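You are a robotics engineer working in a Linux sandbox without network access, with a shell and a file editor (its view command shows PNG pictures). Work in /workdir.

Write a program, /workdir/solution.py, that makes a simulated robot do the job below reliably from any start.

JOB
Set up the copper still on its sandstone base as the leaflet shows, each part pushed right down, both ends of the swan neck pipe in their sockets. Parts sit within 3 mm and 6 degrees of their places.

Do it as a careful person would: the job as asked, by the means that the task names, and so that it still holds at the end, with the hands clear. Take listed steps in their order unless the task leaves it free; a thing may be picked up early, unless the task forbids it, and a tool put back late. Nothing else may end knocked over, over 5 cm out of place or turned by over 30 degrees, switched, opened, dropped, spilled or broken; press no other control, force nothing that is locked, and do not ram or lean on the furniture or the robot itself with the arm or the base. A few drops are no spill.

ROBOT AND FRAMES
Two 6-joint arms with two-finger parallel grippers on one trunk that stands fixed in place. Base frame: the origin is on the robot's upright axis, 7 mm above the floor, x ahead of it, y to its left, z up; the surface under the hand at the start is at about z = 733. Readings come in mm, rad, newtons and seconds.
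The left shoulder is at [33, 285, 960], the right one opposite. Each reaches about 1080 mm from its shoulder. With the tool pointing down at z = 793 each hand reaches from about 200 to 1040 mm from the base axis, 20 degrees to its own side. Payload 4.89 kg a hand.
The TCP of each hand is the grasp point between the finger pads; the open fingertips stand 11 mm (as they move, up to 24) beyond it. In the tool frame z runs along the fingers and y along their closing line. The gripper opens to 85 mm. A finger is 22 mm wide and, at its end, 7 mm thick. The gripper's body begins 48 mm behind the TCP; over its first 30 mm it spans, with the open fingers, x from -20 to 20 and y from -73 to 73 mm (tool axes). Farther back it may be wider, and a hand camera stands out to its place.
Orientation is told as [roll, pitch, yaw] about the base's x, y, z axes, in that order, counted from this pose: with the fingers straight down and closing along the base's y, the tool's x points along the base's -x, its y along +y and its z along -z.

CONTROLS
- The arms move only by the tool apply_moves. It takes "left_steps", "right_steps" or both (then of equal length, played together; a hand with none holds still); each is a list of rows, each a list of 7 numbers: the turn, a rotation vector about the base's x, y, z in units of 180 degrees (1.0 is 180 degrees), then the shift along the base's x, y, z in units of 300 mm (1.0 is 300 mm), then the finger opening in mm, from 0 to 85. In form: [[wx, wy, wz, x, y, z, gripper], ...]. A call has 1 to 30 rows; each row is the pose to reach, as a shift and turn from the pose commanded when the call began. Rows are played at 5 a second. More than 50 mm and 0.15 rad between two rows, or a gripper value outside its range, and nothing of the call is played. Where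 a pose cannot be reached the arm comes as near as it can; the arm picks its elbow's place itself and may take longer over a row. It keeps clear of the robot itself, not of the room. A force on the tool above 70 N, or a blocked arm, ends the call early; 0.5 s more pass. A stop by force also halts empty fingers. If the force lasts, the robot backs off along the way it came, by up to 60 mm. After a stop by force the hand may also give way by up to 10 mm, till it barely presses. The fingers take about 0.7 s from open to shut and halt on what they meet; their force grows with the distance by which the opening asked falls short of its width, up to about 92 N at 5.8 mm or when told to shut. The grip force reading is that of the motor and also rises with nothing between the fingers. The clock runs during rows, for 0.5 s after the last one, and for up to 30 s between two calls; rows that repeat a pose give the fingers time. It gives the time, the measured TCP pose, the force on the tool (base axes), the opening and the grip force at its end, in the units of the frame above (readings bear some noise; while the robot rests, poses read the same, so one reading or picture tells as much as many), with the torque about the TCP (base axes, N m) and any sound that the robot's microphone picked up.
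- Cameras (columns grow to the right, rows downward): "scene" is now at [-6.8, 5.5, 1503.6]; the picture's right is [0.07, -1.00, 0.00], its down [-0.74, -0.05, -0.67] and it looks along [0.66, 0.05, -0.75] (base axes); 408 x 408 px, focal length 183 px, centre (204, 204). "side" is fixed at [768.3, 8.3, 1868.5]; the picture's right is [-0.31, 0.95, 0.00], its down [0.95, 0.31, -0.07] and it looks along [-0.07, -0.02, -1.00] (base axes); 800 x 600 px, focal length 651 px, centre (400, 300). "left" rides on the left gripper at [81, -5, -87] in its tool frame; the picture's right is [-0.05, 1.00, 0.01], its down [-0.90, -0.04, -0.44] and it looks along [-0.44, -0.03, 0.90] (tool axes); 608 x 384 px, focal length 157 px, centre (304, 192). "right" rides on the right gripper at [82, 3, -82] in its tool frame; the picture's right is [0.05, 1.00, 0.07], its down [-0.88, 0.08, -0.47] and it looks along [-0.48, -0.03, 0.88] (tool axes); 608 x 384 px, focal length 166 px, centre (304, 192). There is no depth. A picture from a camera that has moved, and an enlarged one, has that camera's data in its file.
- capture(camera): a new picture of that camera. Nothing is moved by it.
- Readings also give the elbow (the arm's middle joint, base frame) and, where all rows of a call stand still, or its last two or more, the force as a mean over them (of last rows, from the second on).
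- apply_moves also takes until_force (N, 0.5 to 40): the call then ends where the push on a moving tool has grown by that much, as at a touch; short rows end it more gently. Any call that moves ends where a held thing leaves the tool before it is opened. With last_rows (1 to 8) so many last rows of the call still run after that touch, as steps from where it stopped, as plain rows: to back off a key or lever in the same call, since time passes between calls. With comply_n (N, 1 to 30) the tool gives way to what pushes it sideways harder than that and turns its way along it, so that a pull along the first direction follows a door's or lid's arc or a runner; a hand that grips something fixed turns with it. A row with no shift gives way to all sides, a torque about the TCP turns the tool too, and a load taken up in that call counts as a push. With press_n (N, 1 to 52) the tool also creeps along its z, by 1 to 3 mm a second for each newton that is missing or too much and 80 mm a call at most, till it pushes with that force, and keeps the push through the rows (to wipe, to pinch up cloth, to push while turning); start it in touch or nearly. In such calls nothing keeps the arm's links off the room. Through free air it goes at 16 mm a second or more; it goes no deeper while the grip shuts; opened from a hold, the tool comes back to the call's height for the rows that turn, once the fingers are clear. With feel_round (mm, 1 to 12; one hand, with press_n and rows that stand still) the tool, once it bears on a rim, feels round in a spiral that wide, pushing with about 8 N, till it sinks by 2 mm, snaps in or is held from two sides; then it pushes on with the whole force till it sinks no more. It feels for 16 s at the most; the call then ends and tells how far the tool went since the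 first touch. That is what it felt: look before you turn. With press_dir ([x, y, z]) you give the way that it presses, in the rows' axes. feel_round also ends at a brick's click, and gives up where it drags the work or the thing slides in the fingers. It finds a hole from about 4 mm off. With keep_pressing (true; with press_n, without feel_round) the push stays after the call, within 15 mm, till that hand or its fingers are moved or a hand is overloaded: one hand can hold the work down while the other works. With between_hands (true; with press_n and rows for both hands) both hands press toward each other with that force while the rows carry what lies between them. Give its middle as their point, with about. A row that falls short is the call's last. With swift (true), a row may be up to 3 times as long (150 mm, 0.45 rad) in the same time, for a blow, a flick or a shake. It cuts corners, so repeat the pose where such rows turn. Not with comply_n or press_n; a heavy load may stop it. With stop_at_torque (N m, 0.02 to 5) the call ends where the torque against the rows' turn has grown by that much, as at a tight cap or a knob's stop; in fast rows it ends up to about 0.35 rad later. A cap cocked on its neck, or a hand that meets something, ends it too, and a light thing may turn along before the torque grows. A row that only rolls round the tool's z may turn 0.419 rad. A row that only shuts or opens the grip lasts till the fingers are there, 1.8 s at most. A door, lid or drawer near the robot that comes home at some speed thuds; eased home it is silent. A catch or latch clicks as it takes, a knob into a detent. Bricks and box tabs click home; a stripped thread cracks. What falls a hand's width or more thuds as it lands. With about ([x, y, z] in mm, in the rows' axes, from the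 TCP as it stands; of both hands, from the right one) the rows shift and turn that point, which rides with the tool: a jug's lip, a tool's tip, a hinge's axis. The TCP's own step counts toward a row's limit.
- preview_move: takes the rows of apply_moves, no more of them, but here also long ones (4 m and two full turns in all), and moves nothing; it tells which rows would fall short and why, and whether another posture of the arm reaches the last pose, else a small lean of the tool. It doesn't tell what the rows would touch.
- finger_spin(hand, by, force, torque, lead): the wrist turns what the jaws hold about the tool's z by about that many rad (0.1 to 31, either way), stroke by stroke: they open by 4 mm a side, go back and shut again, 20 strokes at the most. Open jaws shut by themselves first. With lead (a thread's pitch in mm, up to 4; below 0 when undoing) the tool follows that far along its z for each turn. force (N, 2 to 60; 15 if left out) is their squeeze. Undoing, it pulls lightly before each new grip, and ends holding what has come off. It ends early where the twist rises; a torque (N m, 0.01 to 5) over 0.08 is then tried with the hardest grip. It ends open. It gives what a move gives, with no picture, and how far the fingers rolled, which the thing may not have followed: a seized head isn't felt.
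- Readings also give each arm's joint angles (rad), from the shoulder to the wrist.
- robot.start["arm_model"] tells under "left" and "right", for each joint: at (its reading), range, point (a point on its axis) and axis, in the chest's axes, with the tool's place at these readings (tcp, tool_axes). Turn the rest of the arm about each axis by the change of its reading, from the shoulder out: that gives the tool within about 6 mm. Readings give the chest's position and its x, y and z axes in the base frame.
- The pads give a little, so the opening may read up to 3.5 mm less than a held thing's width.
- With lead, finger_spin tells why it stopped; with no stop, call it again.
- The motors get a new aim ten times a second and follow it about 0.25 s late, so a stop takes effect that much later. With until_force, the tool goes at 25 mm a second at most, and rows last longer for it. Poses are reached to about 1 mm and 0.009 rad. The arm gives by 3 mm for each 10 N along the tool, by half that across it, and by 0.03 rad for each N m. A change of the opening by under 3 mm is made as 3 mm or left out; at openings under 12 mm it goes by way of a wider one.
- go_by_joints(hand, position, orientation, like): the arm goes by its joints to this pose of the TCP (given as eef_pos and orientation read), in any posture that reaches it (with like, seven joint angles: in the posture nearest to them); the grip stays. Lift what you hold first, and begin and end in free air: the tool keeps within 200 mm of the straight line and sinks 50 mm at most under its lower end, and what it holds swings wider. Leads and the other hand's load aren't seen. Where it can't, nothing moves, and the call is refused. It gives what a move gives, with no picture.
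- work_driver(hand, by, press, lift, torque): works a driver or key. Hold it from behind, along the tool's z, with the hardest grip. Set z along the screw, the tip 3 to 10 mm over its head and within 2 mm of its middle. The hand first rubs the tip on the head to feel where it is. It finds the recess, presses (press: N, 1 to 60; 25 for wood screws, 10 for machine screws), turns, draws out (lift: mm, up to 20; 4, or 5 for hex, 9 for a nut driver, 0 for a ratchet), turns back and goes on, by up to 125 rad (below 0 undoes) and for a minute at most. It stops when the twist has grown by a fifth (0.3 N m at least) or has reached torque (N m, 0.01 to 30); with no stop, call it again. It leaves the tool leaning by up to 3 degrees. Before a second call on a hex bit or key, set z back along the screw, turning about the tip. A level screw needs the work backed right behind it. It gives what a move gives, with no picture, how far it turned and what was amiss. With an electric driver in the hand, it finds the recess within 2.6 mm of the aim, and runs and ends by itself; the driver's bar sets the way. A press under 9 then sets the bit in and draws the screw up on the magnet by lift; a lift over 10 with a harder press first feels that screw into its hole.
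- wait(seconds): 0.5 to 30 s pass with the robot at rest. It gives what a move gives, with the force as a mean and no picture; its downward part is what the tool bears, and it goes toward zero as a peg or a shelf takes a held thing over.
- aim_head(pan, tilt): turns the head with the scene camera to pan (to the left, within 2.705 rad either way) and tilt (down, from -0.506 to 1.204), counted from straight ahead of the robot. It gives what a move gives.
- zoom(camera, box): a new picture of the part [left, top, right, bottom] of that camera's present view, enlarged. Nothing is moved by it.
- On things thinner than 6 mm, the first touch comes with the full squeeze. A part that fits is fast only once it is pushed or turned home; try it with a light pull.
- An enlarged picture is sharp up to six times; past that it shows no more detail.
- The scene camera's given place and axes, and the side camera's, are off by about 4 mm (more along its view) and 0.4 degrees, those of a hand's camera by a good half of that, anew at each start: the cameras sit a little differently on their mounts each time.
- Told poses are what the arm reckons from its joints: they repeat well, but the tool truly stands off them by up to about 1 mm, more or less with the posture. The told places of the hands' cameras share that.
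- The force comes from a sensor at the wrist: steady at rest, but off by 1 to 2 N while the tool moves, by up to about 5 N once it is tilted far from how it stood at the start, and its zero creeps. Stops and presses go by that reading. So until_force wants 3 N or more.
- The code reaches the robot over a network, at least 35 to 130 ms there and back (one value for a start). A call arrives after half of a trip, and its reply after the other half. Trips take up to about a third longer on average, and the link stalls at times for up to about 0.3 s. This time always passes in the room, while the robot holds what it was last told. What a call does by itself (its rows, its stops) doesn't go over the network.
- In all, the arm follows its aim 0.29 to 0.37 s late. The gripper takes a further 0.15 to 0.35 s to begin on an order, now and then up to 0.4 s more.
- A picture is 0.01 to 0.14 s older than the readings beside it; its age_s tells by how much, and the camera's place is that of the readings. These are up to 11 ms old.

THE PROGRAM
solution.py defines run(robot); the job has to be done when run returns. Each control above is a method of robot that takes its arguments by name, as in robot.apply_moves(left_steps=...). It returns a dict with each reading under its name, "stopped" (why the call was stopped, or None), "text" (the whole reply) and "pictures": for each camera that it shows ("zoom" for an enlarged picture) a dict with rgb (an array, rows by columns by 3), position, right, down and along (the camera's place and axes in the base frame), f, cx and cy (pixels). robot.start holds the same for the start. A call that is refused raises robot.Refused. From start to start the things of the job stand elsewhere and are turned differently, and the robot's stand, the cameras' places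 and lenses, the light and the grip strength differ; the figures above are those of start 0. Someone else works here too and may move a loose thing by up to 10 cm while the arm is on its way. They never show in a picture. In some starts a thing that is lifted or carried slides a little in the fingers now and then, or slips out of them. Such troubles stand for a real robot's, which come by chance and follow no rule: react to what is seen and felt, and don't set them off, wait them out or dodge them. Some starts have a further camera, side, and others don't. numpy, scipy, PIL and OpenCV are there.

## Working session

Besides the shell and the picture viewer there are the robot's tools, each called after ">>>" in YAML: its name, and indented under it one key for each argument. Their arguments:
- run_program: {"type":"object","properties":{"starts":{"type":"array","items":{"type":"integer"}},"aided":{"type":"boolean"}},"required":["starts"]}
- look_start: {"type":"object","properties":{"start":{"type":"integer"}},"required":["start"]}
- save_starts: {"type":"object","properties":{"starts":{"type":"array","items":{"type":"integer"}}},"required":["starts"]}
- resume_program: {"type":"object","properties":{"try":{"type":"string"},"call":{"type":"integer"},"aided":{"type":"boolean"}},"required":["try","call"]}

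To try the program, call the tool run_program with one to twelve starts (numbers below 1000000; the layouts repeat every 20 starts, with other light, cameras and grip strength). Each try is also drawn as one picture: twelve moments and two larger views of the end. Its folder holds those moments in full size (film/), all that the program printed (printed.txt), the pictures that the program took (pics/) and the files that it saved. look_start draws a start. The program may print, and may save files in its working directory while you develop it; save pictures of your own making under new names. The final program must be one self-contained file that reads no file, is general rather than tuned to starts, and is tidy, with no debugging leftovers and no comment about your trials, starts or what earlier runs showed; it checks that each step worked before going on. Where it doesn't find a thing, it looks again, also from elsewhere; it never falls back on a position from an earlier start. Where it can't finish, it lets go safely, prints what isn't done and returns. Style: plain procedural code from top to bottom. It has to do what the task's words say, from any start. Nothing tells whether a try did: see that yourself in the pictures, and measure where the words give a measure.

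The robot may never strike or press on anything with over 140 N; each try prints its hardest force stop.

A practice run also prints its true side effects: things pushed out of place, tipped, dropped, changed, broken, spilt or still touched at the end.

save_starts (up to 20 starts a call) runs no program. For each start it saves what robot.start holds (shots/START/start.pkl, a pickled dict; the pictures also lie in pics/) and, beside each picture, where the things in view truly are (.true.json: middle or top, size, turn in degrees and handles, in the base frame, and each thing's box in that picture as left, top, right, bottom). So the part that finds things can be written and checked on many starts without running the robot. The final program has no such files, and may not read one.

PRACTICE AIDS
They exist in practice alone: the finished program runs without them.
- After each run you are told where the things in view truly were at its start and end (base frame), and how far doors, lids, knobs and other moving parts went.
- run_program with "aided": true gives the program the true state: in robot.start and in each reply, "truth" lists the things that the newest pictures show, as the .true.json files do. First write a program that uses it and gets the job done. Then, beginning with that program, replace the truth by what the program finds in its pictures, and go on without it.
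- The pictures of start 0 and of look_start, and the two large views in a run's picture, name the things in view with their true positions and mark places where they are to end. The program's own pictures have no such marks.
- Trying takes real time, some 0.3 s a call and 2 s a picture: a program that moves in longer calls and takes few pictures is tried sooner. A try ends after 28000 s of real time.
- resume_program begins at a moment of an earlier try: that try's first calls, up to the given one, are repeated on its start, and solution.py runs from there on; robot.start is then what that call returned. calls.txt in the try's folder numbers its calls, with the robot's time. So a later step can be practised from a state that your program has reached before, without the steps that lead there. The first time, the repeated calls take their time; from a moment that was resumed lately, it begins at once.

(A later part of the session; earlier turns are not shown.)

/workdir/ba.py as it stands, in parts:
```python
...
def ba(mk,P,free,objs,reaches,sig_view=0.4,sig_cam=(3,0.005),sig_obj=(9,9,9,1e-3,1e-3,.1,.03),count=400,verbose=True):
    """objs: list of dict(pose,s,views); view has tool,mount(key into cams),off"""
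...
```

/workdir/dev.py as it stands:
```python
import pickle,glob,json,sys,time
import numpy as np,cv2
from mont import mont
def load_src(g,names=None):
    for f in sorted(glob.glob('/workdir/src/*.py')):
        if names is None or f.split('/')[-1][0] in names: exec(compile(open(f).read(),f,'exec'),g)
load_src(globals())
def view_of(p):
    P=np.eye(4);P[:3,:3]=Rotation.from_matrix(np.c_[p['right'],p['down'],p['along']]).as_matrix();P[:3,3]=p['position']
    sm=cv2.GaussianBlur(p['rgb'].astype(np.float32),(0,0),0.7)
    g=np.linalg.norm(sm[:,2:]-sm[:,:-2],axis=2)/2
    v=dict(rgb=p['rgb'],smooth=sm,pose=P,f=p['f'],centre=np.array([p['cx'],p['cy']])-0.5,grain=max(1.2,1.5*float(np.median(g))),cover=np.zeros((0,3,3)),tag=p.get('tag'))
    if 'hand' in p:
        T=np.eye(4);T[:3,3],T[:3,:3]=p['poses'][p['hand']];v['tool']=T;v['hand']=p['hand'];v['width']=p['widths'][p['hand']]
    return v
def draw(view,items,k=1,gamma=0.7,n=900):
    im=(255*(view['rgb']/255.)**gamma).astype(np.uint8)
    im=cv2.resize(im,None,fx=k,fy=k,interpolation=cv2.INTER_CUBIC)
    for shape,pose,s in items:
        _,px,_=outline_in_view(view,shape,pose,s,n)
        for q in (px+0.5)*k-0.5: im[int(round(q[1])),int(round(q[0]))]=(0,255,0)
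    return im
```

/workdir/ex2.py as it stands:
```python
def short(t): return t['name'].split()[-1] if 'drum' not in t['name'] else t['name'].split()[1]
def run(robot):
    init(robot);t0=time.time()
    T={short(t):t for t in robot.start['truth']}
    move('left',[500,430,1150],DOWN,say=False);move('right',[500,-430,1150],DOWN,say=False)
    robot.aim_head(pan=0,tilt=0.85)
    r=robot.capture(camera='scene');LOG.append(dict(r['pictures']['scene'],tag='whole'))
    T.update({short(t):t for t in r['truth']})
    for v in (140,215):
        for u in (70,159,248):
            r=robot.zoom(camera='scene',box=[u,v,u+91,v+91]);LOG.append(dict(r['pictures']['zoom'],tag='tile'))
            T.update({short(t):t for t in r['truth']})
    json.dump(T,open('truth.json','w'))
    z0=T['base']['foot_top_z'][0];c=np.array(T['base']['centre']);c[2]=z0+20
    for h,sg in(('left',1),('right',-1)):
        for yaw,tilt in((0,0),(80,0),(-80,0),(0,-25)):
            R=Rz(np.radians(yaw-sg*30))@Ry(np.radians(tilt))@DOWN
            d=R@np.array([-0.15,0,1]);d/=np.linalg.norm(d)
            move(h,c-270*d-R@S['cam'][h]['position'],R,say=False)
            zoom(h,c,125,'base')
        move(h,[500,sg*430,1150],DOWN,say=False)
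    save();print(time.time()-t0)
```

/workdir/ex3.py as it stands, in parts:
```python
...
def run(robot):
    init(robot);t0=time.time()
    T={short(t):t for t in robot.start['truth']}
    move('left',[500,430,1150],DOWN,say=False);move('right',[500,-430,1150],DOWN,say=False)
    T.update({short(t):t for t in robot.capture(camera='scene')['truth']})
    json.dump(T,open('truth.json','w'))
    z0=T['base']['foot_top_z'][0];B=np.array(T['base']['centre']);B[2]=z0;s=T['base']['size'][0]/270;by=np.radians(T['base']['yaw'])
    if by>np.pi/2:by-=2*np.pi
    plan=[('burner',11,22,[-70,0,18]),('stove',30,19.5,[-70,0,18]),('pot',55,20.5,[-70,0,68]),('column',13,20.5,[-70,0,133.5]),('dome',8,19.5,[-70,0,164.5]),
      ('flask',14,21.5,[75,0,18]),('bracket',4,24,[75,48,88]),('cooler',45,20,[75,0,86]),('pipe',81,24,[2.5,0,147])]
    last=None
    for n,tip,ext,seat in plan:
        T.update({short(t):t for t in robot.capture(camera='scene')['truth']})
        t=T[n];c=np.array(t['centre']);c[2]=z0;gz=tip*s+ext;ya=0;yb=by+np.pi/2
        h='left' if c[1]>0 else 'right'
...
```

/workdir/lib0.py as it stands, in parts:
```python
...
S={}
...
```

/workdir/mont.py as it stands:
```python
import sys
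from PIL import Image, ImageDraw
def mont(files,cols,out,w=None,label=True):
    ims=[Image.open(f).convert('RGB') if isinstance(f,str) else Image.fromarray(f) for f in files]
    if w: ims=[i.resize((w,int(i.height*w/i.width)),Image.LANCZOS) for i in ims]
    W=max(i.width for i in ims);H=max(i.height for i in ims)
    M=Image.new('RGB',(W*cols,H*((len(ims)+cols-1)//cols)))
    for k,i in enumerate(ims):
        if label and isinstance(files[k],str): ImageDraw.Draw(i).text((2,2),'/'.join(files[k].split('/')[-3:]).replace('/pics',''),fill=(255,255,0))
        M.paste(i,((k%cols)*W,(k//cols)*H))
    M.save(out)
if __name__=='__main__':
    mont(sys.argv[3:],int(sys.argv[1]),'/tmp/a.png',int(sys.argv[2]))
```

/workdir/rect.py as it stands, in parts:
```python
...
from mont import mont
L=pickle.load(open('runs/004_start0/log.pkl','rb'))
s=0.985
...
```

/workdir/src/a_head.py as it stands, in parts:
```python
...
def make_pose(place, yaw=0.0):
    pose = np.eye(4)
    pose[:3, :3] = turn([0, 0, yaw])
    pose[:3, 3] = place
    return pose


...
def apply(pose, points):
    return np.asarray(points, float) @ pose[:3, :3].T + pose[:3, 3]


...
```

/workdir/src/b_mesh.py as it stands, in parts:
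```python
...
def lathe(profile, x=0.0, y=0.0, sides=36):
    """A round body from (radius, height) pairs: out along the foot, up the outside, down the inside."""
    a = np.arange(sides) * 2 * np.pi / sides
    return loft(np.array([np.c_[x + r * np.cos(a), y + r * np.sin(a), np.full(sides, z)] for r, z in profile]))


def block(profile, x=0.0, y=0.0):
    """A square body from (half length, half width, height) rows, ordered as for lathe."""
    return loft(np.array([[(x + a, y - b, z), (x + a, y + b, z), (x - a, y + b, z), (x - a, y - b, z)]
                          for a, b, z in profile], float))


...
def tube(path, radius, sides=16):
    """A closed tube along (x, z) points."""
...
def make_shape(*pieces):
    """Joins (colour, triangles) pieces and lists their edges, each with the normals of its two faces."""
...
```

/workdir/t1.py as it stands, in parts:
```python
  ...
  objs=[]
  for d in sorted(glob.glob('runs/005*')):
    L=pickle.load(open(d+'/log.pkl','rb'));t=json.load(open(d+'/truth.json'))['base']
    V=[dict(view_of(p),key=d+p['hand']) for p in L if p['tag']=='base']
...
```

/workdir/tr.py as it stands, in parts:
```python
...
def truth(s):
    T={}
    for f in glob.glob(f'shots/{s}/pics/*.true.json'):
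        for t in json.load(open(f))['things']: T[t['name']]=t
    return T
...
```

View /workdir/runs/006_start1/film.png

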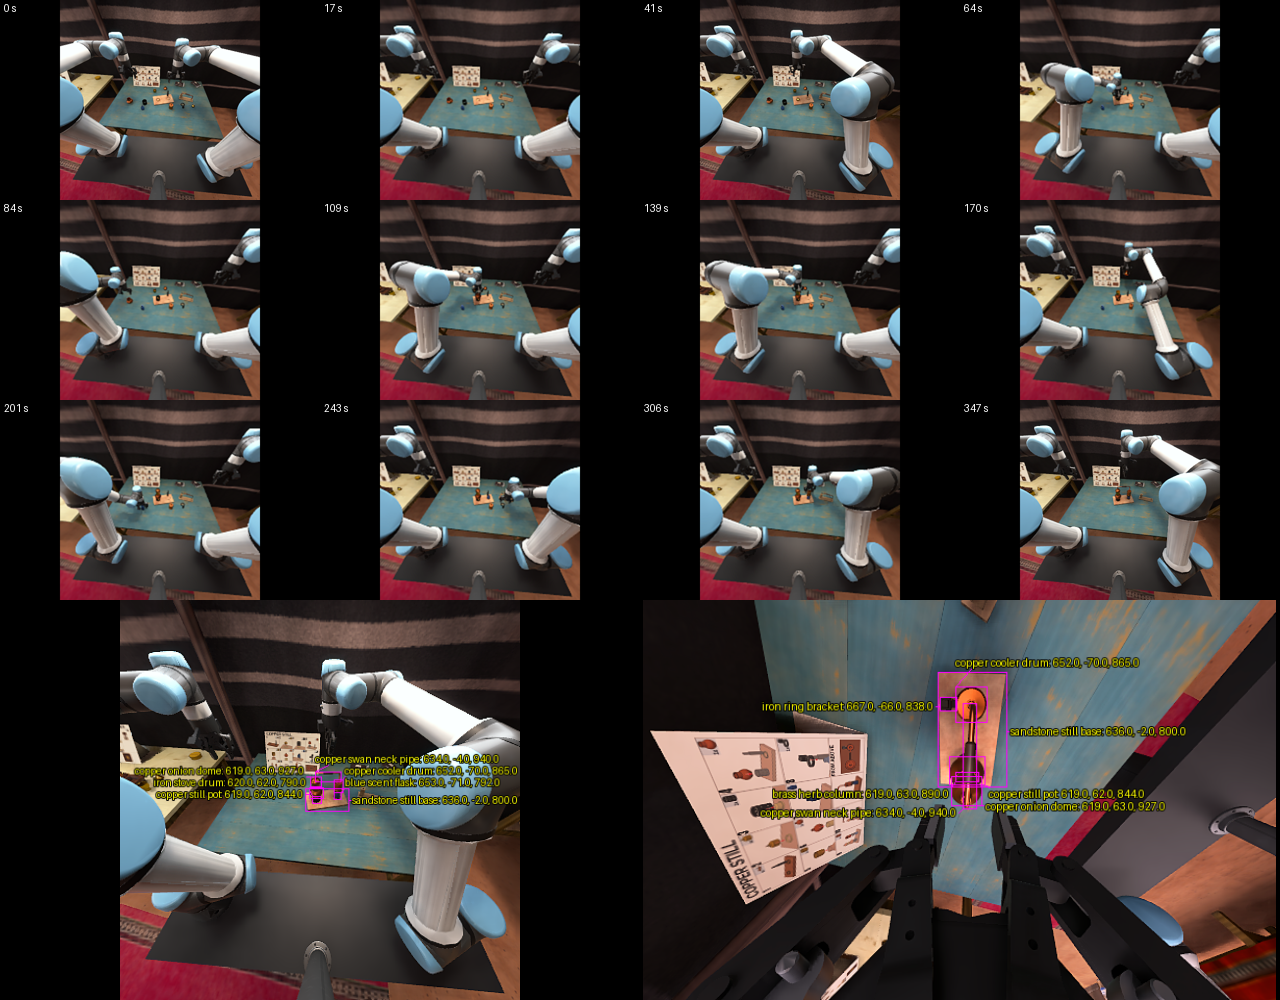

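```bash
cd /workdir; sed -i 's/zoom(h,c,125,.base.)/zoom(h,c,165,"base")/' ex2.py; cat lib0.py ex2.py > solution.py
```

```text
(no output)
```

>>> run_program:
  starts: [1,24,25,26,27,28,29,32,34,36,37,39]
  aided: true

```text
start 1: the program ran to its end; ended at 42 s after 28 calls; force stops 0; side effects: none; picture: runs/007_start1/film.png
truly, at the start (base frame, mm): sandstone still base middle [635.0, -2.0, 800.0], turned -76.0 degrees; brass spirit burner middle [554.0, -371.0, 763.0], turned -168.0 degrees; iron stove drum middle [561.0, 223.0, 771.0], turned -82.0 degrees; copper still pot middle [570.0, 414.0, 779.0], turned -95.0 degrees; brass herb column middle [780.0, 122.0, 763.0], turned -11.0 degrees; copper onion dome middle [843.0, -27.0, 772.0], turned 35.0 degrees; blue scent flask middle [478.0, 232.0, 773.0], turned -130.0 degrees; iron ring bracket middle [560.0, -249.0, 756.0], turned 87.0 degrees; copper cooler drum middle [510.0, -98.0, 785.0], turned -2.0 degrees; copper swan neck pipe middle [670.0, -301.0, 803.0], turned -103.0 degrees; pipe holder middle [670.0, -301.0, 781.0], turned -103.0 degrees
truly, at the end (base frame, mm): sandstone still base middle [635.0, -2.0, 800.0], turned -76.0 degrees; brass spirit burner middle [554.0, -371.0, 763.0], turned -168.0 degrees; iron stove drum middle [561.0, 223.0, 771.0], turned -82.0 degrees; copper still pot middle [570.0, 414.0, 779.0], turned -95.0 degrees; brass herb column middle [780.0, 122.0, 763.0], turned -11.0 degrees; copper onion dome middle [843.0, -27.0, 772.0], turned 35.0 degrees; blue scent flask middle [478.0, 232.0, 773.0], turned -130.0 degrees; iron ring bracket middle [560.0, -249.0, 756.0], turned 87.0 degrees; copper cooler drum middle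 [510.0, -98.0, 785.0], turned -2.0 degrees; copper swan neck pipe middle [670.0, -301.0, 803.0], turned -103.0 degrees; pipe holder middle [670.0, -301.0, 781.0], turned -103.0 degrees
26.268340349197388

start 24: the program ran to its end; ended at 42 s after 28 calls; force stops 0; side effects: none; picture: runs/007_start24/film.png
truly, at the start (base frame, mm): sandstone still base middle [674.0, 2.0, 793.0], turned -5.0 degrees; brass spirit burner middle [858.0, 279.0, 756.0], turned -122.0 degrees; iron stove drum middle [631.0, 324.0, 764.0], turned 5.0 degrees; copper still pot middle [535.0, 289.0, 772.0], turned 57.0 degrees; brass herb column middle [760.0, 249.0, 756.0], turned -160.0 degrees; copper onion dome middle [716.0, -174.0, 765.0], turned -1.0 degrees; blue scent flask middle [524.0, -291.0, 766.0], turned 146.0 degrees; iron ring bracket middle [962.0, -128.0, 749.0], turned 50.0 degrees; copper cooler drum middle [639.0, -241.0, 779.0], turned 119.0 degrees; copper swan neck pipe middle [786.0, -217.0, 796.0], turned -99.0 degrees; pipe holder middle [786.0, -217.0, 774.0], turned -99.0 degrees
truly, at the end (base frame, mm): sandstone still base middle [674.0, 2.0, 793.0], turned -5.0 degrees; brass spirit burner middle [858.0, 279.0, 756.0], turned -122.0 degrees; iron stove drum middle [631.0, 324.0, 764.0], turned 5.0 degrees; copper still pot middle [535.0, 289.0, 772.0], turned 57.0 degrees; brass herb column middle [760.0, 249.0, 756.0], turned -160.0 degrees; copper onion dome middle [716.0, -174.0, 765.0], turned -1.0 degrees; blue scent flask middle [524.0, -291.0, 766.0], turned 146.0 degrees; iron ring bracket middle [962.0, -128.0, 749.0], turned 50.0 degrees; copper cooler drum middle [639.0, -241.0, 779.0], turned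 119.0 degrees; copper swan neck pipe middle [786.0, -217.0, 796.0], turned -99.0 degrees
26.105379819869995

start 25: the program ran to its end; ended at 39 s after 28 calls; force stops 0; side effects: none; picture: runs/007_start25/film.png
truly, at the start (base frame, mm): sandstone still base middle [718.0, -103.0, 800.0], turned -82.0 degrees; brass spirit burner middle [782.0, 230.0, 762.0], turned 146.0 degrees; iron stove drum middle [881.0, -190.0, 770.0], turned -174.0 degrees; copper still pot middle [688.0, -455.0, 779.0], turned -26.0 degrees; brass herb column middle [807.0, 70.0, 762.0], turned -114.0 degrees; copper onion dome middle [499.0, 288.0, 771.0], turned -95.0 degrees; blue scent flask middle [576.0, -203.0, 772.0], turned 113.0 degrees; iron ring bracket middle [644.0, -368.0, 755.0], turned 174.0 degrees; copper cooler drum middle [576.0, 69.0, 785.0], turned -27.0 degrees; copper swan neck pipe middle [833.0, -383.0, 803.0], turned -50.0 degrees; pipe holder middle [833.0, -383.0, 780.0], turned -50.0 degrees
truly, at the end (base frame, mm): sandstone still base middle [718.0, -103.0, 800.0], turned -82.0 degrees; brass spirit burner middle [782.0, 230.0, 762.0], turned 146.0 degrees; iron stove drum middle [881.0, -190.0, 770.0], turned -174.0 degrees; copper still pot middle [688.0, -455.0, 779.0], turned -26.0 degrees; brass herb column middle [807.0, 70.0, 762.0], turned -114.0 degrees; copper onion dome middle [499.0, 288.0, 771.0], turned -95.0 degrees; blue scent flask middle [576.0, -203.0, 772.0], turned 113.0 degrees; iron ring bracket middle [644.0, -368.0, 755.0], turned 174.0 degrees; copper cooler drum middle [576.0, 69.0, 785.0], turned -27.0 degrees; copper swan neck pipe middle [833.0, -383.0, 803.0], turned -50.0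 degrees
24.941410541534424

start 26: the program ran to its end; ended at 42 s after 28 calls; force stops 0; side effects: none; picture: runs/007_start26/film.png
truly, at the start (base frame, mm): sandstone still base middle [784.0, -88.0, 812.0], turned -83.0 degrees; brass spirit burner middle [559.0, -83.0, 771.0], turned -1.0 degrees; iron stove drum middle [655.0, -238.0, 779.0], turned 30.0 degrees; copper still pot middle [610.0, -339.0, 789.0], turned 22.0 degrees; brass herb column middle [716.0, 177.0, 771.0], turned -103.0 degrees; copper onion dome middle [1015.0, -304.0, 780.0], turned -17.0 degrees; blue scent flask middle [622.0, 114.0, 781.0], turned -111.0 degrees; iron ring bracket middle [930.0, -139.0, 762.0], turned -41.0 degrees; copper cooler drum middle [917.0, 91.0, 796.0], turned -2.0 degrees; copper swan neck pipe middle [908.0, -358.0, 816.0], turned -70.0 degrees; pipe holder middle [908.0, -358.0, 791.0], turned -70.0 degrees
truly, at the end (base frame, mm): sandstone still base middle [784.0, -88.0, 812.0], turned -83.0 degrees; brass spirit burner middle [559.0, -83.0, 771.0], turned -1.0 degrees; iron stove drum middle [655.0, -238.0, 779.0], turned 30.0 degrees; copper still pot middle [610.0, -339.0, 789.0], turned 22.0 degrees; brass herb column middle [716.0, 177.0, 771.0], turned -103.0 degrees; copper onion dome middle [1015.0, -304.0, 780.0], turned -17.0 degrees; blue scent flask middle [622.0, 114.0, 781.0], turned -111.0 degrees; iron ring bracket middle [930.0, -139.0, 762.0], turned -41.0 degrees; copper cooler drum middle [917.0, 91.0, 796.0], turned -2.0 degrees; copper swan neck pipe middle [908.0, -358.0, 816.0], turned -70.0 degrees
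26.8170485496521

start 27: the program ran to its end; ended at 40 s after 28 calls; force stops 0; side effects: none; picture: runs/007_start27/film.png
truly, at the start (base frame, mm): sandstone still base middle [727.0, 101.0, 800.0], turned -92.0 degrees; brass spirit burner middle [612.0, 61.0, 759.0], turned 101.0 degrees; iron stove drum middle [675.0, 434.0, 768.0], turned 97.0 degrees; copper still pot middle [602.0, 315.0, 777.0], turned -163.0 degrees; brass herb column middle [778.0, -151.0, 759.0], turned 139.0 degrees; copper onion dome middle [893.0, 230.0, 769.0], turned 26.0 degrees; blue scent flask middle [534.0, -345.0, 770.0], turned 149.0 degrees; iron ring bracket middle [651.0, -192.0, 751.0], turned -138.0 degrees; copper cooler drum middle [772.0, 292.0, 784.0], turned 76.0 degrees; copper swan neck pipe middle [957.0, -152.0, 803.0], turned -117.0 degrees; pipe holder middle [957.0, -152.0, 779.0], turned -117.0 degrees
truly, at the end (base frame, mm): sandstone still base middle [727.0, 101.0, 800.0], turned -92.0 degrees; brass spirit burner middle [612.0, 61.0, 759.0], turned 101.0 degrees; iron stove drum middle [675.0, 434.0, 768.0], turned 97.0 degrees; copper still pot middle [602.0, 315.0, 777.0], turned -163.0 degrees; brass herb column middle [778.0, -151.0, 759.0], turned 139.0 degrees; copper onion dome middle [893.0, 230.0, 769.0], turned 26.0 degrees; blue scent flask middle [534.0, -345.0, 770.0], turned 149.0 degrees; iron ring bracket middle [651.0, -192.0, 751.0], turned -138.0 degrees; copper cooler drum middle [772.0, 292.0, 784.0], turned 76.0 degrees; copper swan neck pipe middle [957.0, -152.0, 803.0], turned -117.0 degrees
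25.017379999160767

start 28: the program ran to its end; ended at 41 s after 28 calls; force stops 0; side effects: none; picture: runs/007_start28/film.png
truly, at the start (base frame, mm): sandstone still base middle [605.0, -94.0, 792.0], turned 174.0 degrees; brass spirit burner middle [513.0, -445.0, 751.0], turned -179.0 degrees; iron stove drum middle [861.0, -179.0, 759.0], turned -37.0 degrees; copper still pot middle [549.0, 95.0, 769.0], turned 43.0 degrees; brass herb column middle [685.0, 98.0, 751.0], turned -114.0 degrees; copper onion dome middle [566.0, 220.0, 760.0], turned -179.0 degrees; blue scent flask middle [890.0, 233.0, 762.0], turned -138.0 degrees; iron ring bracket middle [515.0, -290.0, 743.0], turned -150.0 degrees; copper cooler drum middle [698.0, -265.0, 776.0], turned -112.0 degrees; copper swan neck pipe middle [851.0, -377.0, 795.0], turned -137.0 degrees; pipe holder middle [851.0, -377.0, 771.0], turned -137.0 degrees
truly, at the end (base frame, mm): sandstone still base middle [605.0, -94.0, 792.0], turned 174.0 degrees; brass spirit burner middle [513.0, -445.0, 751.0], turned -179.0 degrees; iron stove drum middle [861.0, -179.0, 759.0], turned -37.0 degrees; copper still pot middle [549.0, 95.0, 769.0], turned 43.0 degrees; brass herb column middle [685.0, 98.0, 751.0], turned -114.0 degrees; copper onion dome middle [566.0, 220.0, 760.0], turned -179.0 degrees; blue scent flask middle [890.0, 233.0, 762.0], turned -138.0 degrees; iron ring bracket middle [515.0, -290.0, 743.0], turned -150.0 degrees; copper cooler drum middle [698.0, -265.0, 776.0], turned -112.0 degrees; copper swan neck pipe middle [851.0, -377.0, 795.0], turned -137.0 degrees
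26.112479209899902

start 29: the program ran to its end; ended at 40 s after 28 calls; force stops 0; side effects: none; picture: runs/007_start29/film.png
truly, at the start (base frame, mm): sandstone still base middle [589.0, 243.0, 803.0], turned -121.0 degrees; brass spirit burner middle [828.0, 434.0, 764.0], turned 139.0 degrees; iron stove drum middle [611.0, -207.0, 772.0], turned 166.0 degrees; copper still pot middle [642.0, -42.0, 781.0], turned -152.0 degrees; brass herb column middle [813.0, 134.0, 764.0], turned 58.0 degrees; copper onion dome middle [730.0, 520.0, 773.0], turned 166.0 degrees; blue scent flask middle [866.0, -282.0, 774.0], turned -77.0 degrees; iron ring bracket middle [506.0, -8.0, 756.0], turned -77.0 degrees; copper cooler drum middle [814.0, 250.0, 788.0], turned -74.0 degrees; copper swan neck pipe middle [894.0, -113.0, 806.0], turned -88.0 degrees
truly, at the end (base frame, mm): sandstone still base middle [589.0, 243.0, 803.0], turned -121.0 degrees; brass spirit burner middle [828.0, 434.0, 764.0], turned 139.0 degrees; iron stove drum middle [611.0, -207.0, 772.0], turned 166.0 degrees; copper still pot middle [642.0, -42.0, 781.0], turned -152.0 degrees; brass herb column middle [813.0, 134.0, 764.0], turned 58.0 degrees; copper onion dome middle [730.0, 520.0, 773.0], turned 166.0 degrees; blue scent flask middle [866.0, -282.0, 774.0], turned -77.0 degrees; iron ring bracket middle [506.0, -8.0, 756.0], turned -77.0 degrees; copper cooler drum middle [814.0, 250.0, 788.0], turned -74.0 degrees; copper swan neck pipe middle [894.0, -113.0, 806.0], turned -88.0 degrees
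25.614518404006958

start 32: the program ran to its end; ended at 41 s after 28 calls; force stops 0; side effects: none; picture: runs/007_start32/film.png
truly, at the start (base frame, mm): sandstone still base middle [793.0, -54.0, 800.0], turned -70.0 degrees; brass spirit burner middle [641.0, 162.0, 763.0], turned 129.0 degrees; iron stove drum middle [987.0, -107.0, 771.0], turned -11.0 degrees; copper still pot middle [792.0, 359.0, 779.0], turned -146.0 degrees; brass herb column middle [608.0, -240.0, 763.0], turned -43.0 degrees; copper onion dome middle [876.0, 310.0, 772.0], turned 74.0 degrees; blue scent flask middle [823.0, 197.0, 773.0], turned 124.0 degrees; iron ring bracket middle [769.0, -256.0, 756.0], turned -71.0 degrees; copper cooler drum middle [711.0, -333.0, 785.0], turned -116.0 degrees; copper swan neck pipe middle [922.0, -321.0, 803.0], turned -115.0 degrees
truly, at the end (base frame, mm): sandstone still base middle [793.0, -54.0, 800.0], turned -70.0 degrees; brass spirit burner middle [641.0, 162.0, 763.0], turned 129.0 degrees; iron stove drum middle [987.0, -107.0, 771.0], turned -11.0 degrees; copper still pot middle [792.0, 359.0, 779.0], turned -146.0 degrees; brass herb column middle [608.0, -240.0, 763.0], turned -43.0 degrees; copper onion dome middle [876.0, 310.0, 772.0], turned 74.0 degrees; blue scent flask middle [823.0, 197.0, 773.0], turned 124.0 degrees; iron ring bracket middle [769.0, -256.0, 756.0], turned -71.0 degrees; copper cooler drum middle [711.0, -333.0, 785.0], turned -116.0 degrees; copper swan neck pipe middle [922.0, -321.0, 803.0], turned -115.0 degrees
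26.51294994354248

start 34: the program ran to its end; ended at 34 s after 28 calls; force stops 0; side effects: none; picture: runs/007_start34/film.png
truly, at the start (base frame, mm): sandstone still base middle [745.0, 204.0, 793.0], turned -159.0 degrees; brass spirit burner middle [664.0, -275.0, 757.0], turned 82.0 degrees; iron stove drum middle [772.0, 62.0, 764.0], turned 80.0 degrees; copper still pot middle [857.0, 418.0, 773.0], turned 28.0 degrees; brass herb column middle [556.0, 364.0, 757.0], turned -62.0 degrees; copper onion dome middle [910.0, -77.0, 765.0], turned -158.0 degrees; blue scent flask middle [686.0, 544.0, 766.0], turned 28.0 degrees; iron ring bracket middle [577.0, -14.0, 749.0], turned -29.0 degrees; copper cooler drum middle [966.0, -19.0, 779.0], turned 123.0 degrees; copper swan neck pipe middle [767.0, -122.0, 796.0], turned -60.0 degrees; pipe holder middle [767.0, -122.0, 774.0], turned -60.0 degrees
truly, at the end (base frame, mm): sandstone still base middle [745.0, 204.0, 793.0], turned -159.0 degrees; brass spirit burner middle [664.0, -275.0, 757.0], turned 82.0 degrees; iron stove drum middle [772.0, 62.0, 764.0], turned 80.0 degrees; copper still pot middle [857.0, 418.0, 773.0], turned 28.0 degrees; brass herb column middle [556.0, 364.0, 757.0], turned -62.0 degrees; copper onion dome middle [910.0, -77.0, 765.0], turned -158.0 degrees; blue scent flask middle [686.0, 544.0, 766.0], turned 28.0 degrees; iron ring bracket middle [577.0, -14.0, 749.0], turned -29.0 degrees; copper cooler drum middle [966.0, -19.0, 779.0], turned 123.0 degrees; copper swan neck pipe middle [767.0, -122.0, 796.0], turned -60.0 degrees
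22.880317211151123

start 36: the program ran to its end; ended at 39 s after 28 calls; force stops 0; side effects: none; picture: runs/007_start36/film.png
truly, at the start (base frame, mm): sandstone still base middle [527.0, 56.0, 805.0], turned -126.0 degrees; brass spirit burner middle [627.0, 413.0, 765.0], turned -162.0 degrees; iron stove drum middle [749.0, 85.0, 773.0], turned -44.0 degrees; copper still pot middle [446.0, 481.0, 782.0], turned 122.0 degrees; brass herb column middle [346.0, 152.0, 765.0], turned -68.0 degrees; copper onion dome middle [477.0, -151.0, 774.0], turned -136.0 degrees; blue scent flask middle [636.0, -121.0, 775.0], turned 132.0 degrees; iron ring bracket middle [343.0, -187.0, 757.0], turned -85.0 degrees; copper cooler drum middle [661.0, -277.0, 789.0], turned 144.0 degrees; copper swan neck pipe middle [748.0, -104.0, 808.0], turned -119.0 degrees; pipe holder middle [748.0, -104.0, 784.0], turned -119.0 degrees
truly, at the end (base frame, mm): sandstone still base middle [527.0, 56.0, 805.0], turned -126.0 degrees; brass spirit burner middle [627.0, 413.0, 765.0], turned -162.0 degrees; iron stove drum middle [749.0, 85.0, 773.0], turned -44.0 degrees; copper still pot middle [446.0, 481.0, 782.0], turned 122.0 degrees; brass herb column middle [346.0, 152.0, 765.0], turned -68.0 degrees; copper onion dome middle [477.0, -151.0, 774.0], turned -136.0 degrees; blue scent flask middle [636.0, -121.0, 775.0], turned 132.0 degrees; iron ring bracket middle [343.0, -187.0, 757.0], turned -85.0 degrees; copper cooler drum middle [661.0, -277.0, 789.0], turned 144.0 degrees; copper swan neck pipe middle [748.0, -104.0, 808.0], turned -119.0 degrees
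25.16437840461731

start 37: the program ran to its end; ended at 39 s after 28 calls; force stops 0; side effects: none; picture: runs/007_start37/film.png
truly, at the start (base frame, mm): sandstone still base middle [678.0, 109.0, 794.0], turned -117.0 degrees; brass spirit burner middle [479.0, 232.0, 753.0], turned 169.0 degrees; iron stove drum middle [683.0, 487.0, 762.0], turned -98.0 degrees; copper still pot middle [632.0, 356.0, 771.0], turned 37.0 degrees; brass herb column middle [551.0, -195.0, 753.0], turned -69.0 degrees; copper onion dome middle [461.0, 390.0, 763.0], turned -17.0 degrees; blue scent flask middle [474.0, 28.0, 764.0], turned 17.0 degrees; iron ring bracket middle [709.0, -210.0, 745.0], turned -33.0 degrees; copper cooler drum middle [410.0, -81.0, 778.0], turned -11.0 degrees; copper swan neck pipe middle [869.0, -125.0, 797.0], turned -58.0 degrees; pipe holder middle [869.0, -125.0, 773.0], turned -58.0 degrees; leaflet middle [933.0, 241.0, 863.0], turned -89.0 degrees
truly, at the end (base frame, mm): sandstone still base middle [678.0, 109.0, 794.0], turned -117.0 degrees; brass spirit burner middle [479.0, 232.0, 753.0], turned 169.0 degrees; iron stove drum middle [683.0, 487.0, 762.0], turned -98.0 degrees; copper still pot middle [632.0, 356.0, 771.0], turned 37.0 degrees; brass herb column middle [551.0, -195.0, 753.0], turned -69.0 degrees; copper onion dome middle [461.0, 390.0, 763.0], turned -17.0 degrees; blue scent flask middle [474.0, 28.0, 764.0], turned 17.0 degrees; iron ring bracket middle [709.0, -210.0, 745.0], turned -33.0 degrees; copper cooler drum middle [410.0, -81.0, 778.0], turned -11.0 degrees; copper swan neck pipe middle [869.0, -125.0, 797.0], turned -58.0 degrees
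24.097638607025146

start 39: the program ran to its end; ended at 40 s after 28 calls; force stops 0; side effects: none; picture: runs/007_start39/film.png
truly, at the start (base frame, mm): sandstone still base middle [668.0, -19.0, 806.0], turned -175.0 degrees; brass spirit burner middle [584.0, -320.0, 765.0], turned 159.0 degrees; iron stove drum middle [743.0, 299.0, 774.0], turned -105.0 degrees; copper still pot middle [819.0, 193.0, 783.0], turned 86.0 degrees; brass herb column middle [580.0, -247.0, 765.0], turned 78.0 degrees; copper onion dome middle [731.0, -189.0, 775.0], turned -55.0 degrees; blue scent flask middle [483.0, 133.0, 776.0], turned -126.0 degrees; iron ring bracket middle [496.0, -226.0, 757.0], turned -159.0 degrees; copper cooler drum middle [633.0, 208.0, 790.0], turned 135.0 degrees; copper swan neck pipe middle [863.0, -300.0, 809.0], turned -82.0 degrees; pipe holder middle [863.0, -300.0, 785.0], turned -83.0 degrees
truly, at the end (base frame, mm): sandstone still base middle [668.0, -19.0, 806.0], turned -175.0 degrees; brass spirit burner middle [584.0, -320.0, 765.0], turned 159.0 degrees; iron stove drum middle [743.0, 299.0, 774.0], turned -105.0 degrees; copper still pot middle [819.0, 193.0, 783.0], turned 86.0 degrees; brass herb column middle [580.0, -247.0, 765.0], turned 78.0 degrees; copper onion dome middle [731.0, -189.0, 775.0], turned -55.0 degrees; blue scent flask middle [483.0, 133.0, 776.0], turned -126.0 degrees; iron ring bracket middle [496.0, -226.0, 757.0], turned -159.0 degrees; copper cooler drum middle [633.0, 208.0, 790.0], turned 135.0 degrees; copper swan neck pipe middle [863.0, -300.0, 809.0], turned -82.0 degrees
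25.480902910232544
```

```bash
cd /workdir; cat > t2.py <<'E'
from dev import *
def stitch(L):
    T=[p for p in L if p['tag']=='tile'];p=dict(T[0])
    im=np.zeros((760,1220,3),np.uint8)
    for t in T:
        M=np.float32([[1,0,p['cx']-t['cx']],[0,1,p['cy']-t['cy']]])
        cv2.warpAffine(t['rgb'],M,(1220,760),im,borderMode=cv2.BORDER_TRANSPARENT)
    p['rgb']=im[:742,:1204];return p
if __name__=='__main__':
    mont([stitch(pickle.load(open(d+'/log.pkl','rb')))['rgb'] for d in sorted(glob.glob('runs/007*'))],3,'/tmp/a.png',620)
E
python3 t2.py
```

```text
(no output)
```

View /tmp/a.png

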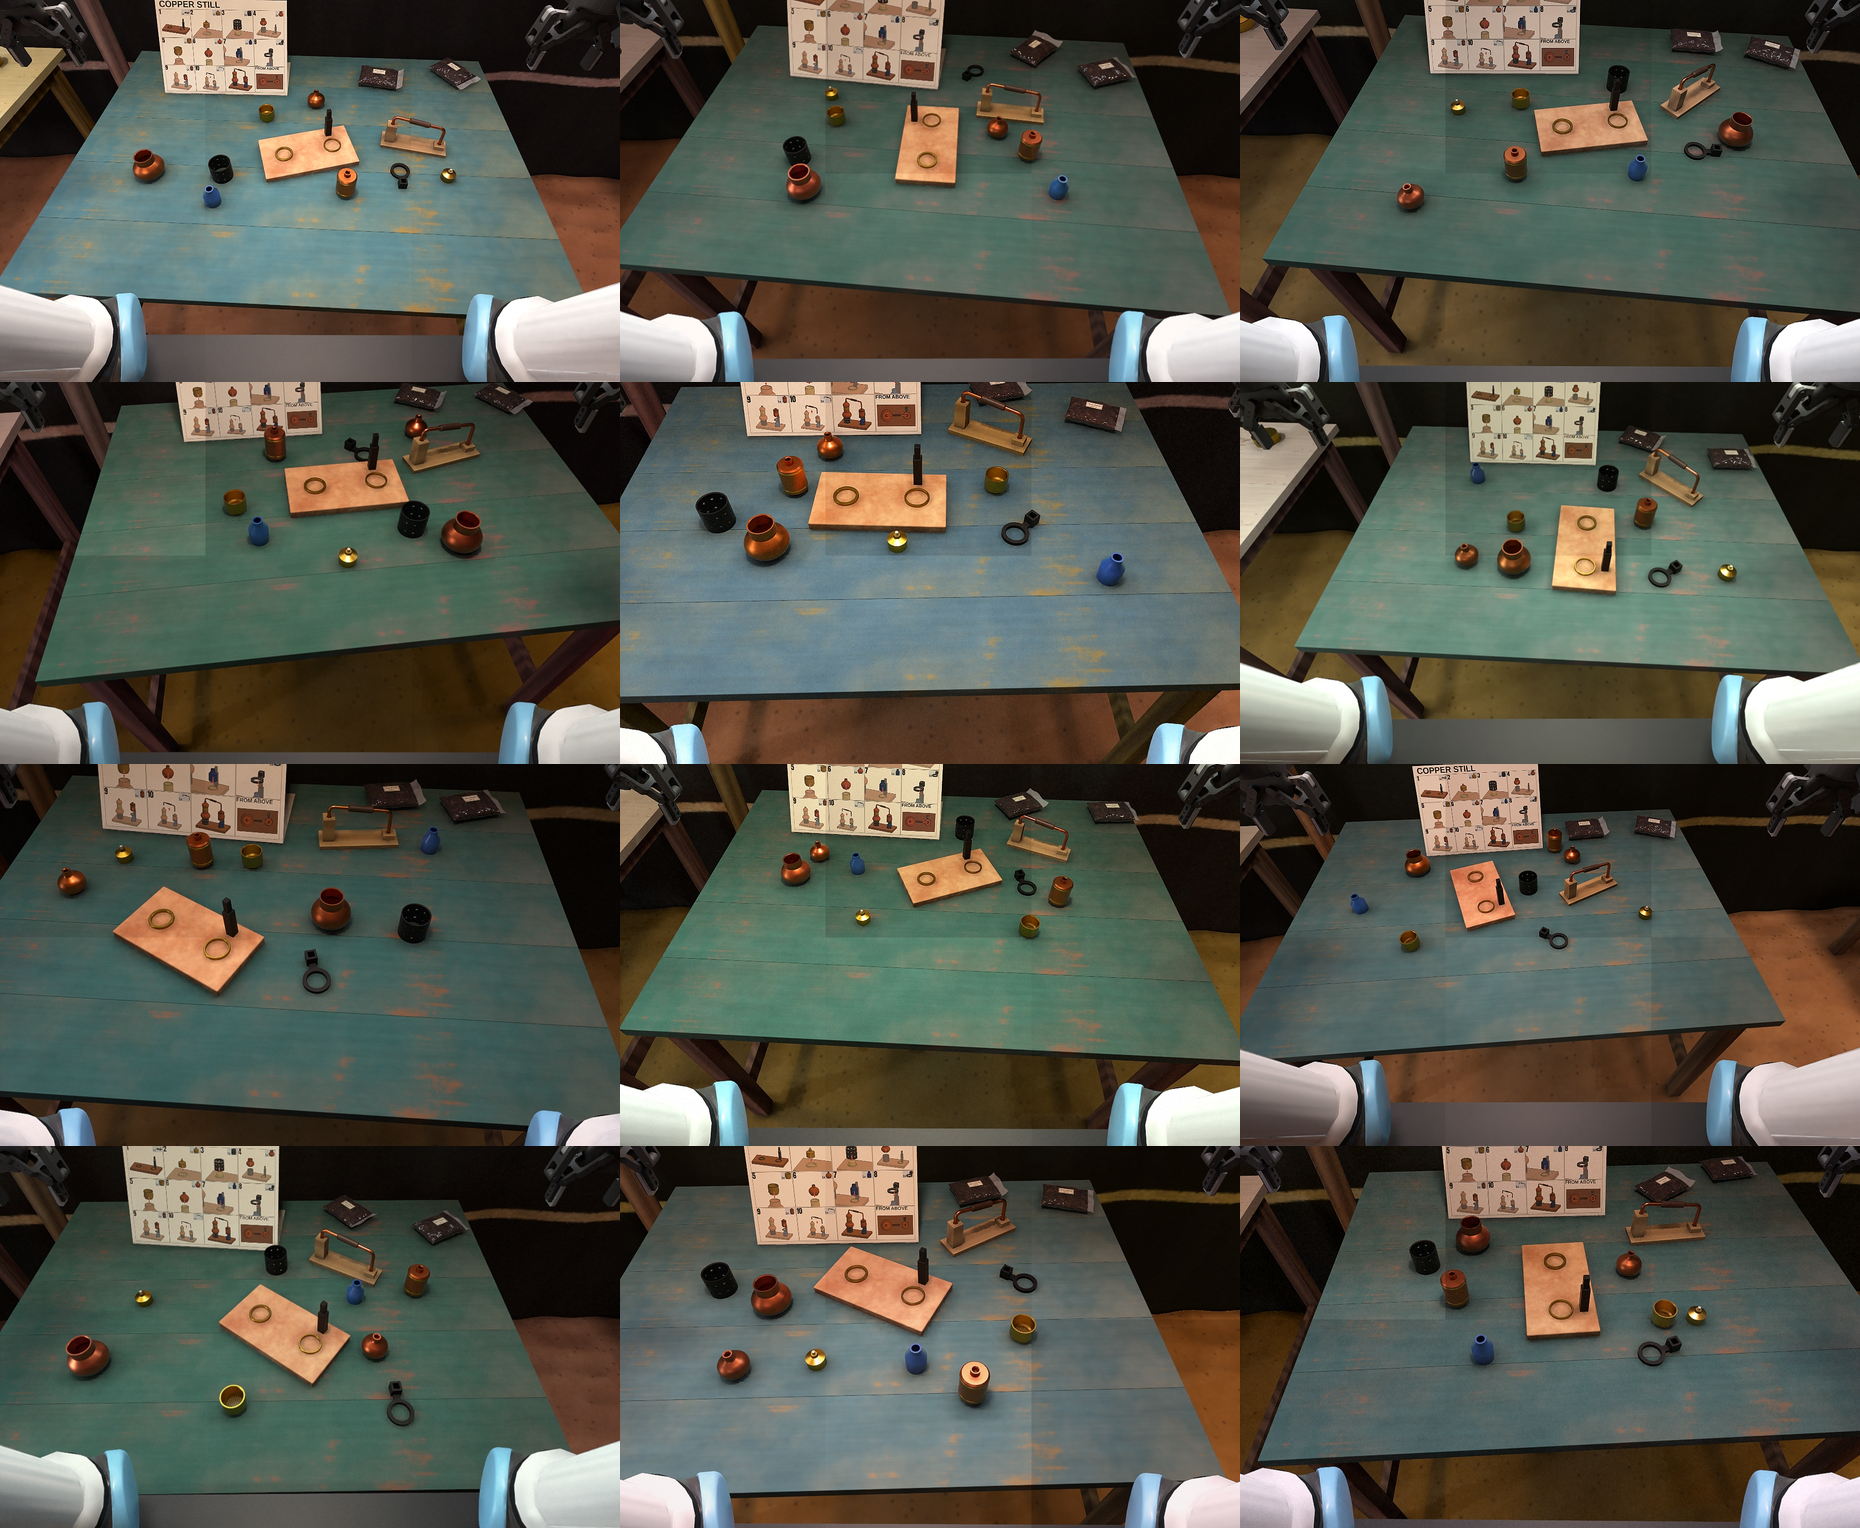

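```bash
cd /workdir; cat > models_dev.py <<'E'
from dev import *
class N:
    def __init__(s,d):s.__dict__.update(d)
def arc(cx,cz,r,a0,a1): return [(cx+r*np.cos(a),cz+r*np.sin(a)) for a in np.radians(np.linspace(a0,a1,6))]
def ring(i,o,lo,hi,x=0,y=0): return lathe([(i,lo),(o,lo),(o,hi),(i,hi),(i,lo)],x,y)
M={}
M['base']=(dict(hx=135,hy=75,t=18.5,x1=-70,o1=25.4,i1=20.8,h1=25.5,x2=75,o2=25.4,i2=22.8,h2=25.5,px=75,py=48,a=9,b=6,sh=88,top=118,t2=20),
 lambda p:[('stone',box(0,0,p.hx,p.hy,0,p.t)),('brass',ring(p.i1,p.o1,20,p.h1,p.x1)),('brass',ring(p.i2,p.o2,20,p.h2,p.x2)),
  ('iron',block([(0,0,p.t2),(p.a,p.a,p.t2),(p.a,p.a,p.sh),(p.b,p.b,p.sh),(p.b,p.b,p.top),(0,0,p.top)],p.px,p.py))])
M['burner']=(dict(r=19,z0=0.5,z1=23,r2=6.5,z2=27.5,r3=5.5,z3=33,r4=3,z4=40),
 lambda p:[('brass',lathe([(0,p.z0),(p.r,p.z0),(p.r,p.z1),(p.r2,p.z2),(p.r3,p.z3),(p.r4,p.z3),(p.r4,p.z4),(0,p.z4)]))])
M['stove']=(dict(i=27.5,o=30,z0=0,h=56),lambda p:[('iron',ring(p.i,p.o,p.z0,p.h))])
M['pot']=(dict(a=33,b=37.5,c=41,d=42,e=41,f=37.5,g=31,zn=52,o=24.5,i=22,h=74),
 lambda p:[('copper',lathe([(0,0),(26.3,0),(26.3,6),(30.5,6),(p.a,8),(p.b,14),(p.c,22),(p.d,27),(p.e,33),(p.f,40),(p.g,47),(p.o,p.zn),(p.o,p.h),(p.i,p.h),(p.i,8),(0,8)]))])
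M['column']=(dict(o=24.5,i=22,h=40,z1=9,zi=12,ri=18.5,zs=5),
 lambda p:[('brass',lathe([(0,0),(20.6,0),(20.6,p.z1),(p.o,p.z1),(p.o,p.h),(p.i,p.h),(p.i,p.zi),(p.ri,p.zs),(0,p.zs)]))])
M['dome']=(dict(a=25.5,b=28,c=29,d=28,e=23.5,f=16,g=9.3,o=8.5,i=6,h=58,zs=46),
 lambda p:[('copper',lathe([(0,0),(20.6,0),(20.6,9),(p.a,9),(p.b,14),(p.c,20),(p.d,28),(p.e,35),(p.f,41),(p.g,46),(p.o,p.h),(p.i,p.h),(5.3,p.zs),(0,p.zs)]))])
M['flask']=(dict(r=21,z0=0.5,z1=36,z2=48,o=11,i=7.5,h=60),
 lambda p:[('blue',lathe([(0,p.z0),(p.r,p.z0),(p.r,p.z1),(p.o,p.z2),(p.o,p.h),(p.i,p.h),(p.i,4),(0,4)]))])
M['cooler']=(dict(r=26,z1=10,z2=73,r3=24,z3=75.5,z4=78,o=8.5,i=6,h=87,zs=75),
 lambda p:[('copper',lathe([(0,0),(18,0),(18,p.z1),(p.r,p.z1),(p.r,p.z2),(p.r3,p.z3),(p.o,p.z4),(p.o,p.h),(p.i,p.h),(5.3,p.zs),(0,p.zs)]))])
M['bracket']=(dict(y=-48,i=19.3,o=27,t=8,a=11,b=7.2,h=24,n=7),
 lambda p:[('iron',ring(p.i,p.o,0,p.t,0,p.y)),('iron',block([(p.b,p.b,0),(p.a,p.a,0),(p.a,p.a,p.h),(p.b,p.b,p.h),(p.b,p.b,0)])),('iron',box(0,-16.5,p.n,5.5,0,p.t))])
def pipe(p):
    a=np.degrees(np.arctan2(p.z1-p.z2,2*(p.x-p.b)));u=np.array([np.cos(np.radians(a)),-np.sin(np.radians(a))])
    path=[(-p.x,p.f1)]+arc(-p.x+p.b,p.z1,p.b,180,90-a)+arc(p.x-p.b,p.z2,p.b,90-a,0)+[(p.x,p.f2)]
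    c=np.array([p.cx,p.cz])
    return [('copper',tube(path,p.r)),('iron',tube([c-p.l*u,c+p.l*u],p.R))]
M['pipe']=(dict(x=72.5,b=12,z1=78,z2=63.5,f1=52,f2=0,r=4.5,cx=0,cz=83,l=27,R=8),pipe)
M['holder']=(dict(hx=95,hy=30,t=12,a=13,h1=78,h2=26),lambda p:[('wood',box(0,0,p.hx,p.hy,0,p.t)),('wood',box(-72.5,0,p.a,p.a,p.t,p.h1)),('wood',box(72.5,0,p.a,p.a,p.t,p.h2))])
def mk(n): return lambda P:make_shape(*M[n][1](N(P)))
def true_pose(n,t,s,z0):
    P=make_pose([*t['centre'][:2],z0],np.radians(t['yaw']))
    if n=='bracket':P=P@make_pose([0,32*s,0])
    if n=='pipe':P=P@make_pose([0,0,14*s])
    return P
def fingers(w):
    tip=24.5-13.5*(w/85)**2.4;out=[]
    for sg in(1,-1):
        out+=[box(0,sg*(w/2+7),12.5,8,-20,tip+1),box(0,sg*(w/2+14),16,16,-45,-17),box(0,sg*(w/4+28),21,w/4+22,-80,-40)]
    return np.concatenate(out+[box(0,0,21,30,-80,-47)])
E
cat > t3.py <<'E'
from ba import *
from models_dev import *
np.set_printoptions(precision=2,suppress=True,linewidth=160)
objs=[];S={n:mk(n)(M[n][0]) for n in M}
ds=sorted(glob.glob('runs/005*')+glob.glob('runs/007*'))
for d in ds:
    L=pickle.load(open(d+'/log.pkl','rb'));t=json.load(open(d+'/truth.json'))['base']
    V=[dict(view_of(p),key=d+p['hand']) for p in L if p['tag']=='base']
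    objs.append(dict(pose=make_pose([*t['centre'][:2],t['foot_top_z'][0]],np.radians(t['yaw'])),s=t['size'][0]/270,views=V,t=t,sig=(9,9,.3,1e-4,1e-4,.1,.001)))
P=M['base'][0]
ba(mk('base'),P,[],objs,[5,4,3,2,1.5,1])
cams=ba(mk('base'),P,list(P),objs,[.7,.5,.5,.5,.5])
sets=[('runs/004_start0','runs/005_start0'),('runs/006_start1','runs/007_start1')]
ims=[]
for n in list(M)[1:]:
    O=[]
    for d,c in sets:
        b=objs[ds.index(c)];T=json.load(open(c+'/truth.json'));T['holder']=T['pipe']
        L=pickle.load(open(d+'/log.pkl','rb'));m='pipe' if n=='holder' else n
        V=[dict(view_of(p),key=c+p['hand']) for p in L if p['tag'] in(m+'_above',m+'_at')]
        for v in V:
            v['pose']=v['tool']@cams[v['key']]['M'];v['cover']=apply(v['tool'],fingers(v['width']))
            if m=='pipe':
                o='pipe' if n=='holder' else 'holder'
                v['cover']=np.r_[v['cover'],apply(true_pose(o,T[o],b['s'],b['pose'][2,3]),S[o]['faces']*b['s'])]
        O.append(dict(pose=true_pose(n,T[n],b['s'],b['pose'][2,3]),s=b['s'],views=V,sig=(2,2,.1,1e-4,1e-4,.02,.0001)))
    P=M[n][0]
    ba(mk(n),P,[],O,[2,1.5,1,1],sig_cam=(.01,1e-5),sig_view=.2,verbose=False)
    print(n,end=' ');ba(mk(n),P,list(P),O,[1.5,1,.7,.5,.5,.4,.4,.4] if m=='pipe' else [.7,.5,.5,.4,.4,.4],sig_cam=(.01,1e-5),sig_view=.2)
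    o=O[1];v=o['views'][1];im=draw(v,[(mk(n)(P),o['pose'],o['s'])],1)
    ims.append(im[:,112:496])
mont(ims,5,'/tmp/a.png')
E
python3 t3.py
```

```text
rms 0.334 {}
rms 0.23 {'hx': 134.92, 'hy': 74.78, 't': 19.78, 'x1': -70.06, 'o1': 25.33, 'i1': 20.78, 'h1': 27.38, 'x2': 75.07, 'o2': 25.19, 'i2': 22.79, 'h2': 27.43, 'px': 75.03, 'py': 48.02, 'a': 8.72, 'b': 5.7, 'sh': 89.19, 'top': 119.52, 't2': 22.14}
burner rms 0.092 {'r': 19.15, 'z0': 1.67, 'z1': 22.62, 'r2': 6.94, 'z2': 27.82, 'r3': 6.08, 'z3': 33.93, 'r4': 2.99, 'z4': 40.98}
stove rms 0.169 {'i': 27.21, 'o': 30.04, 'z0': 0.58, 'h': 56.22}
pot rms 0.111 {'a': 33.0, 'b': 37.5, 'c': 41.35, 'd': 41.68, 'e': 40.75, 'f': 37.46, 'g': 31.0, 'zn': 53.45, 'o': 24.62, 'i': 22.44, 'h': 75.26}
column rms 0.17 {'o': 24.77, 'i': 21.68, 'h': 39.21, 'z1': 8.41, 'zi': 12.0, 'ri': 18.11, 'zs': 2.8}
dome rms 0.145 {'a': 25.5, 'b': 28.15, 'c': 29.38, 'd': 28.97, 'e': 23.03, 'f': 16.0, 'g': 9.08, 'o': 8.56, 'i': 6.74, 'h': 58.96, 'zs': 46.6}
flask rms 0.095 {'r': 21.07, 'z0': 1.39, 'z1': 36.96, 'z2': 49.02, 'o': 11.07, 'i': 7.86, 'h': 60.98}
cooler rms 0.169 {'r': 26.11, 'z1': 12.83, 'z2': 73.24, 'r3': 23.04, 'z3': 76.87, 'z4': 76.34, 'o': 8.72, 'i': 5.61, 'h': 86.83, 'zs': 76.75}
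bracket rms 0.141 {'y': -48.55, 'i': 18.98, 'o': 27.43, 't': 7.4, 'a': 10.95, 'b': 6.77, 'h': 23.81, 'n': 7.07}
pipe rms 0.097 {'x': 72.43, 'b': 12.58, 'z1': 78.46, 'z2': 63.44, 'f1': 52.0, 'f2': 0.0, 'r': 4.39, 'cx': 1.07, 'cz': 83.35, 'l': 27.21, 'R': 8.02}
holder rms 0.093 {'hx': 95.11, 'hy': 29.9, 't': 12.84, 'a': 13.86, 'h1': 78.71, 'h2': 27.35}
```

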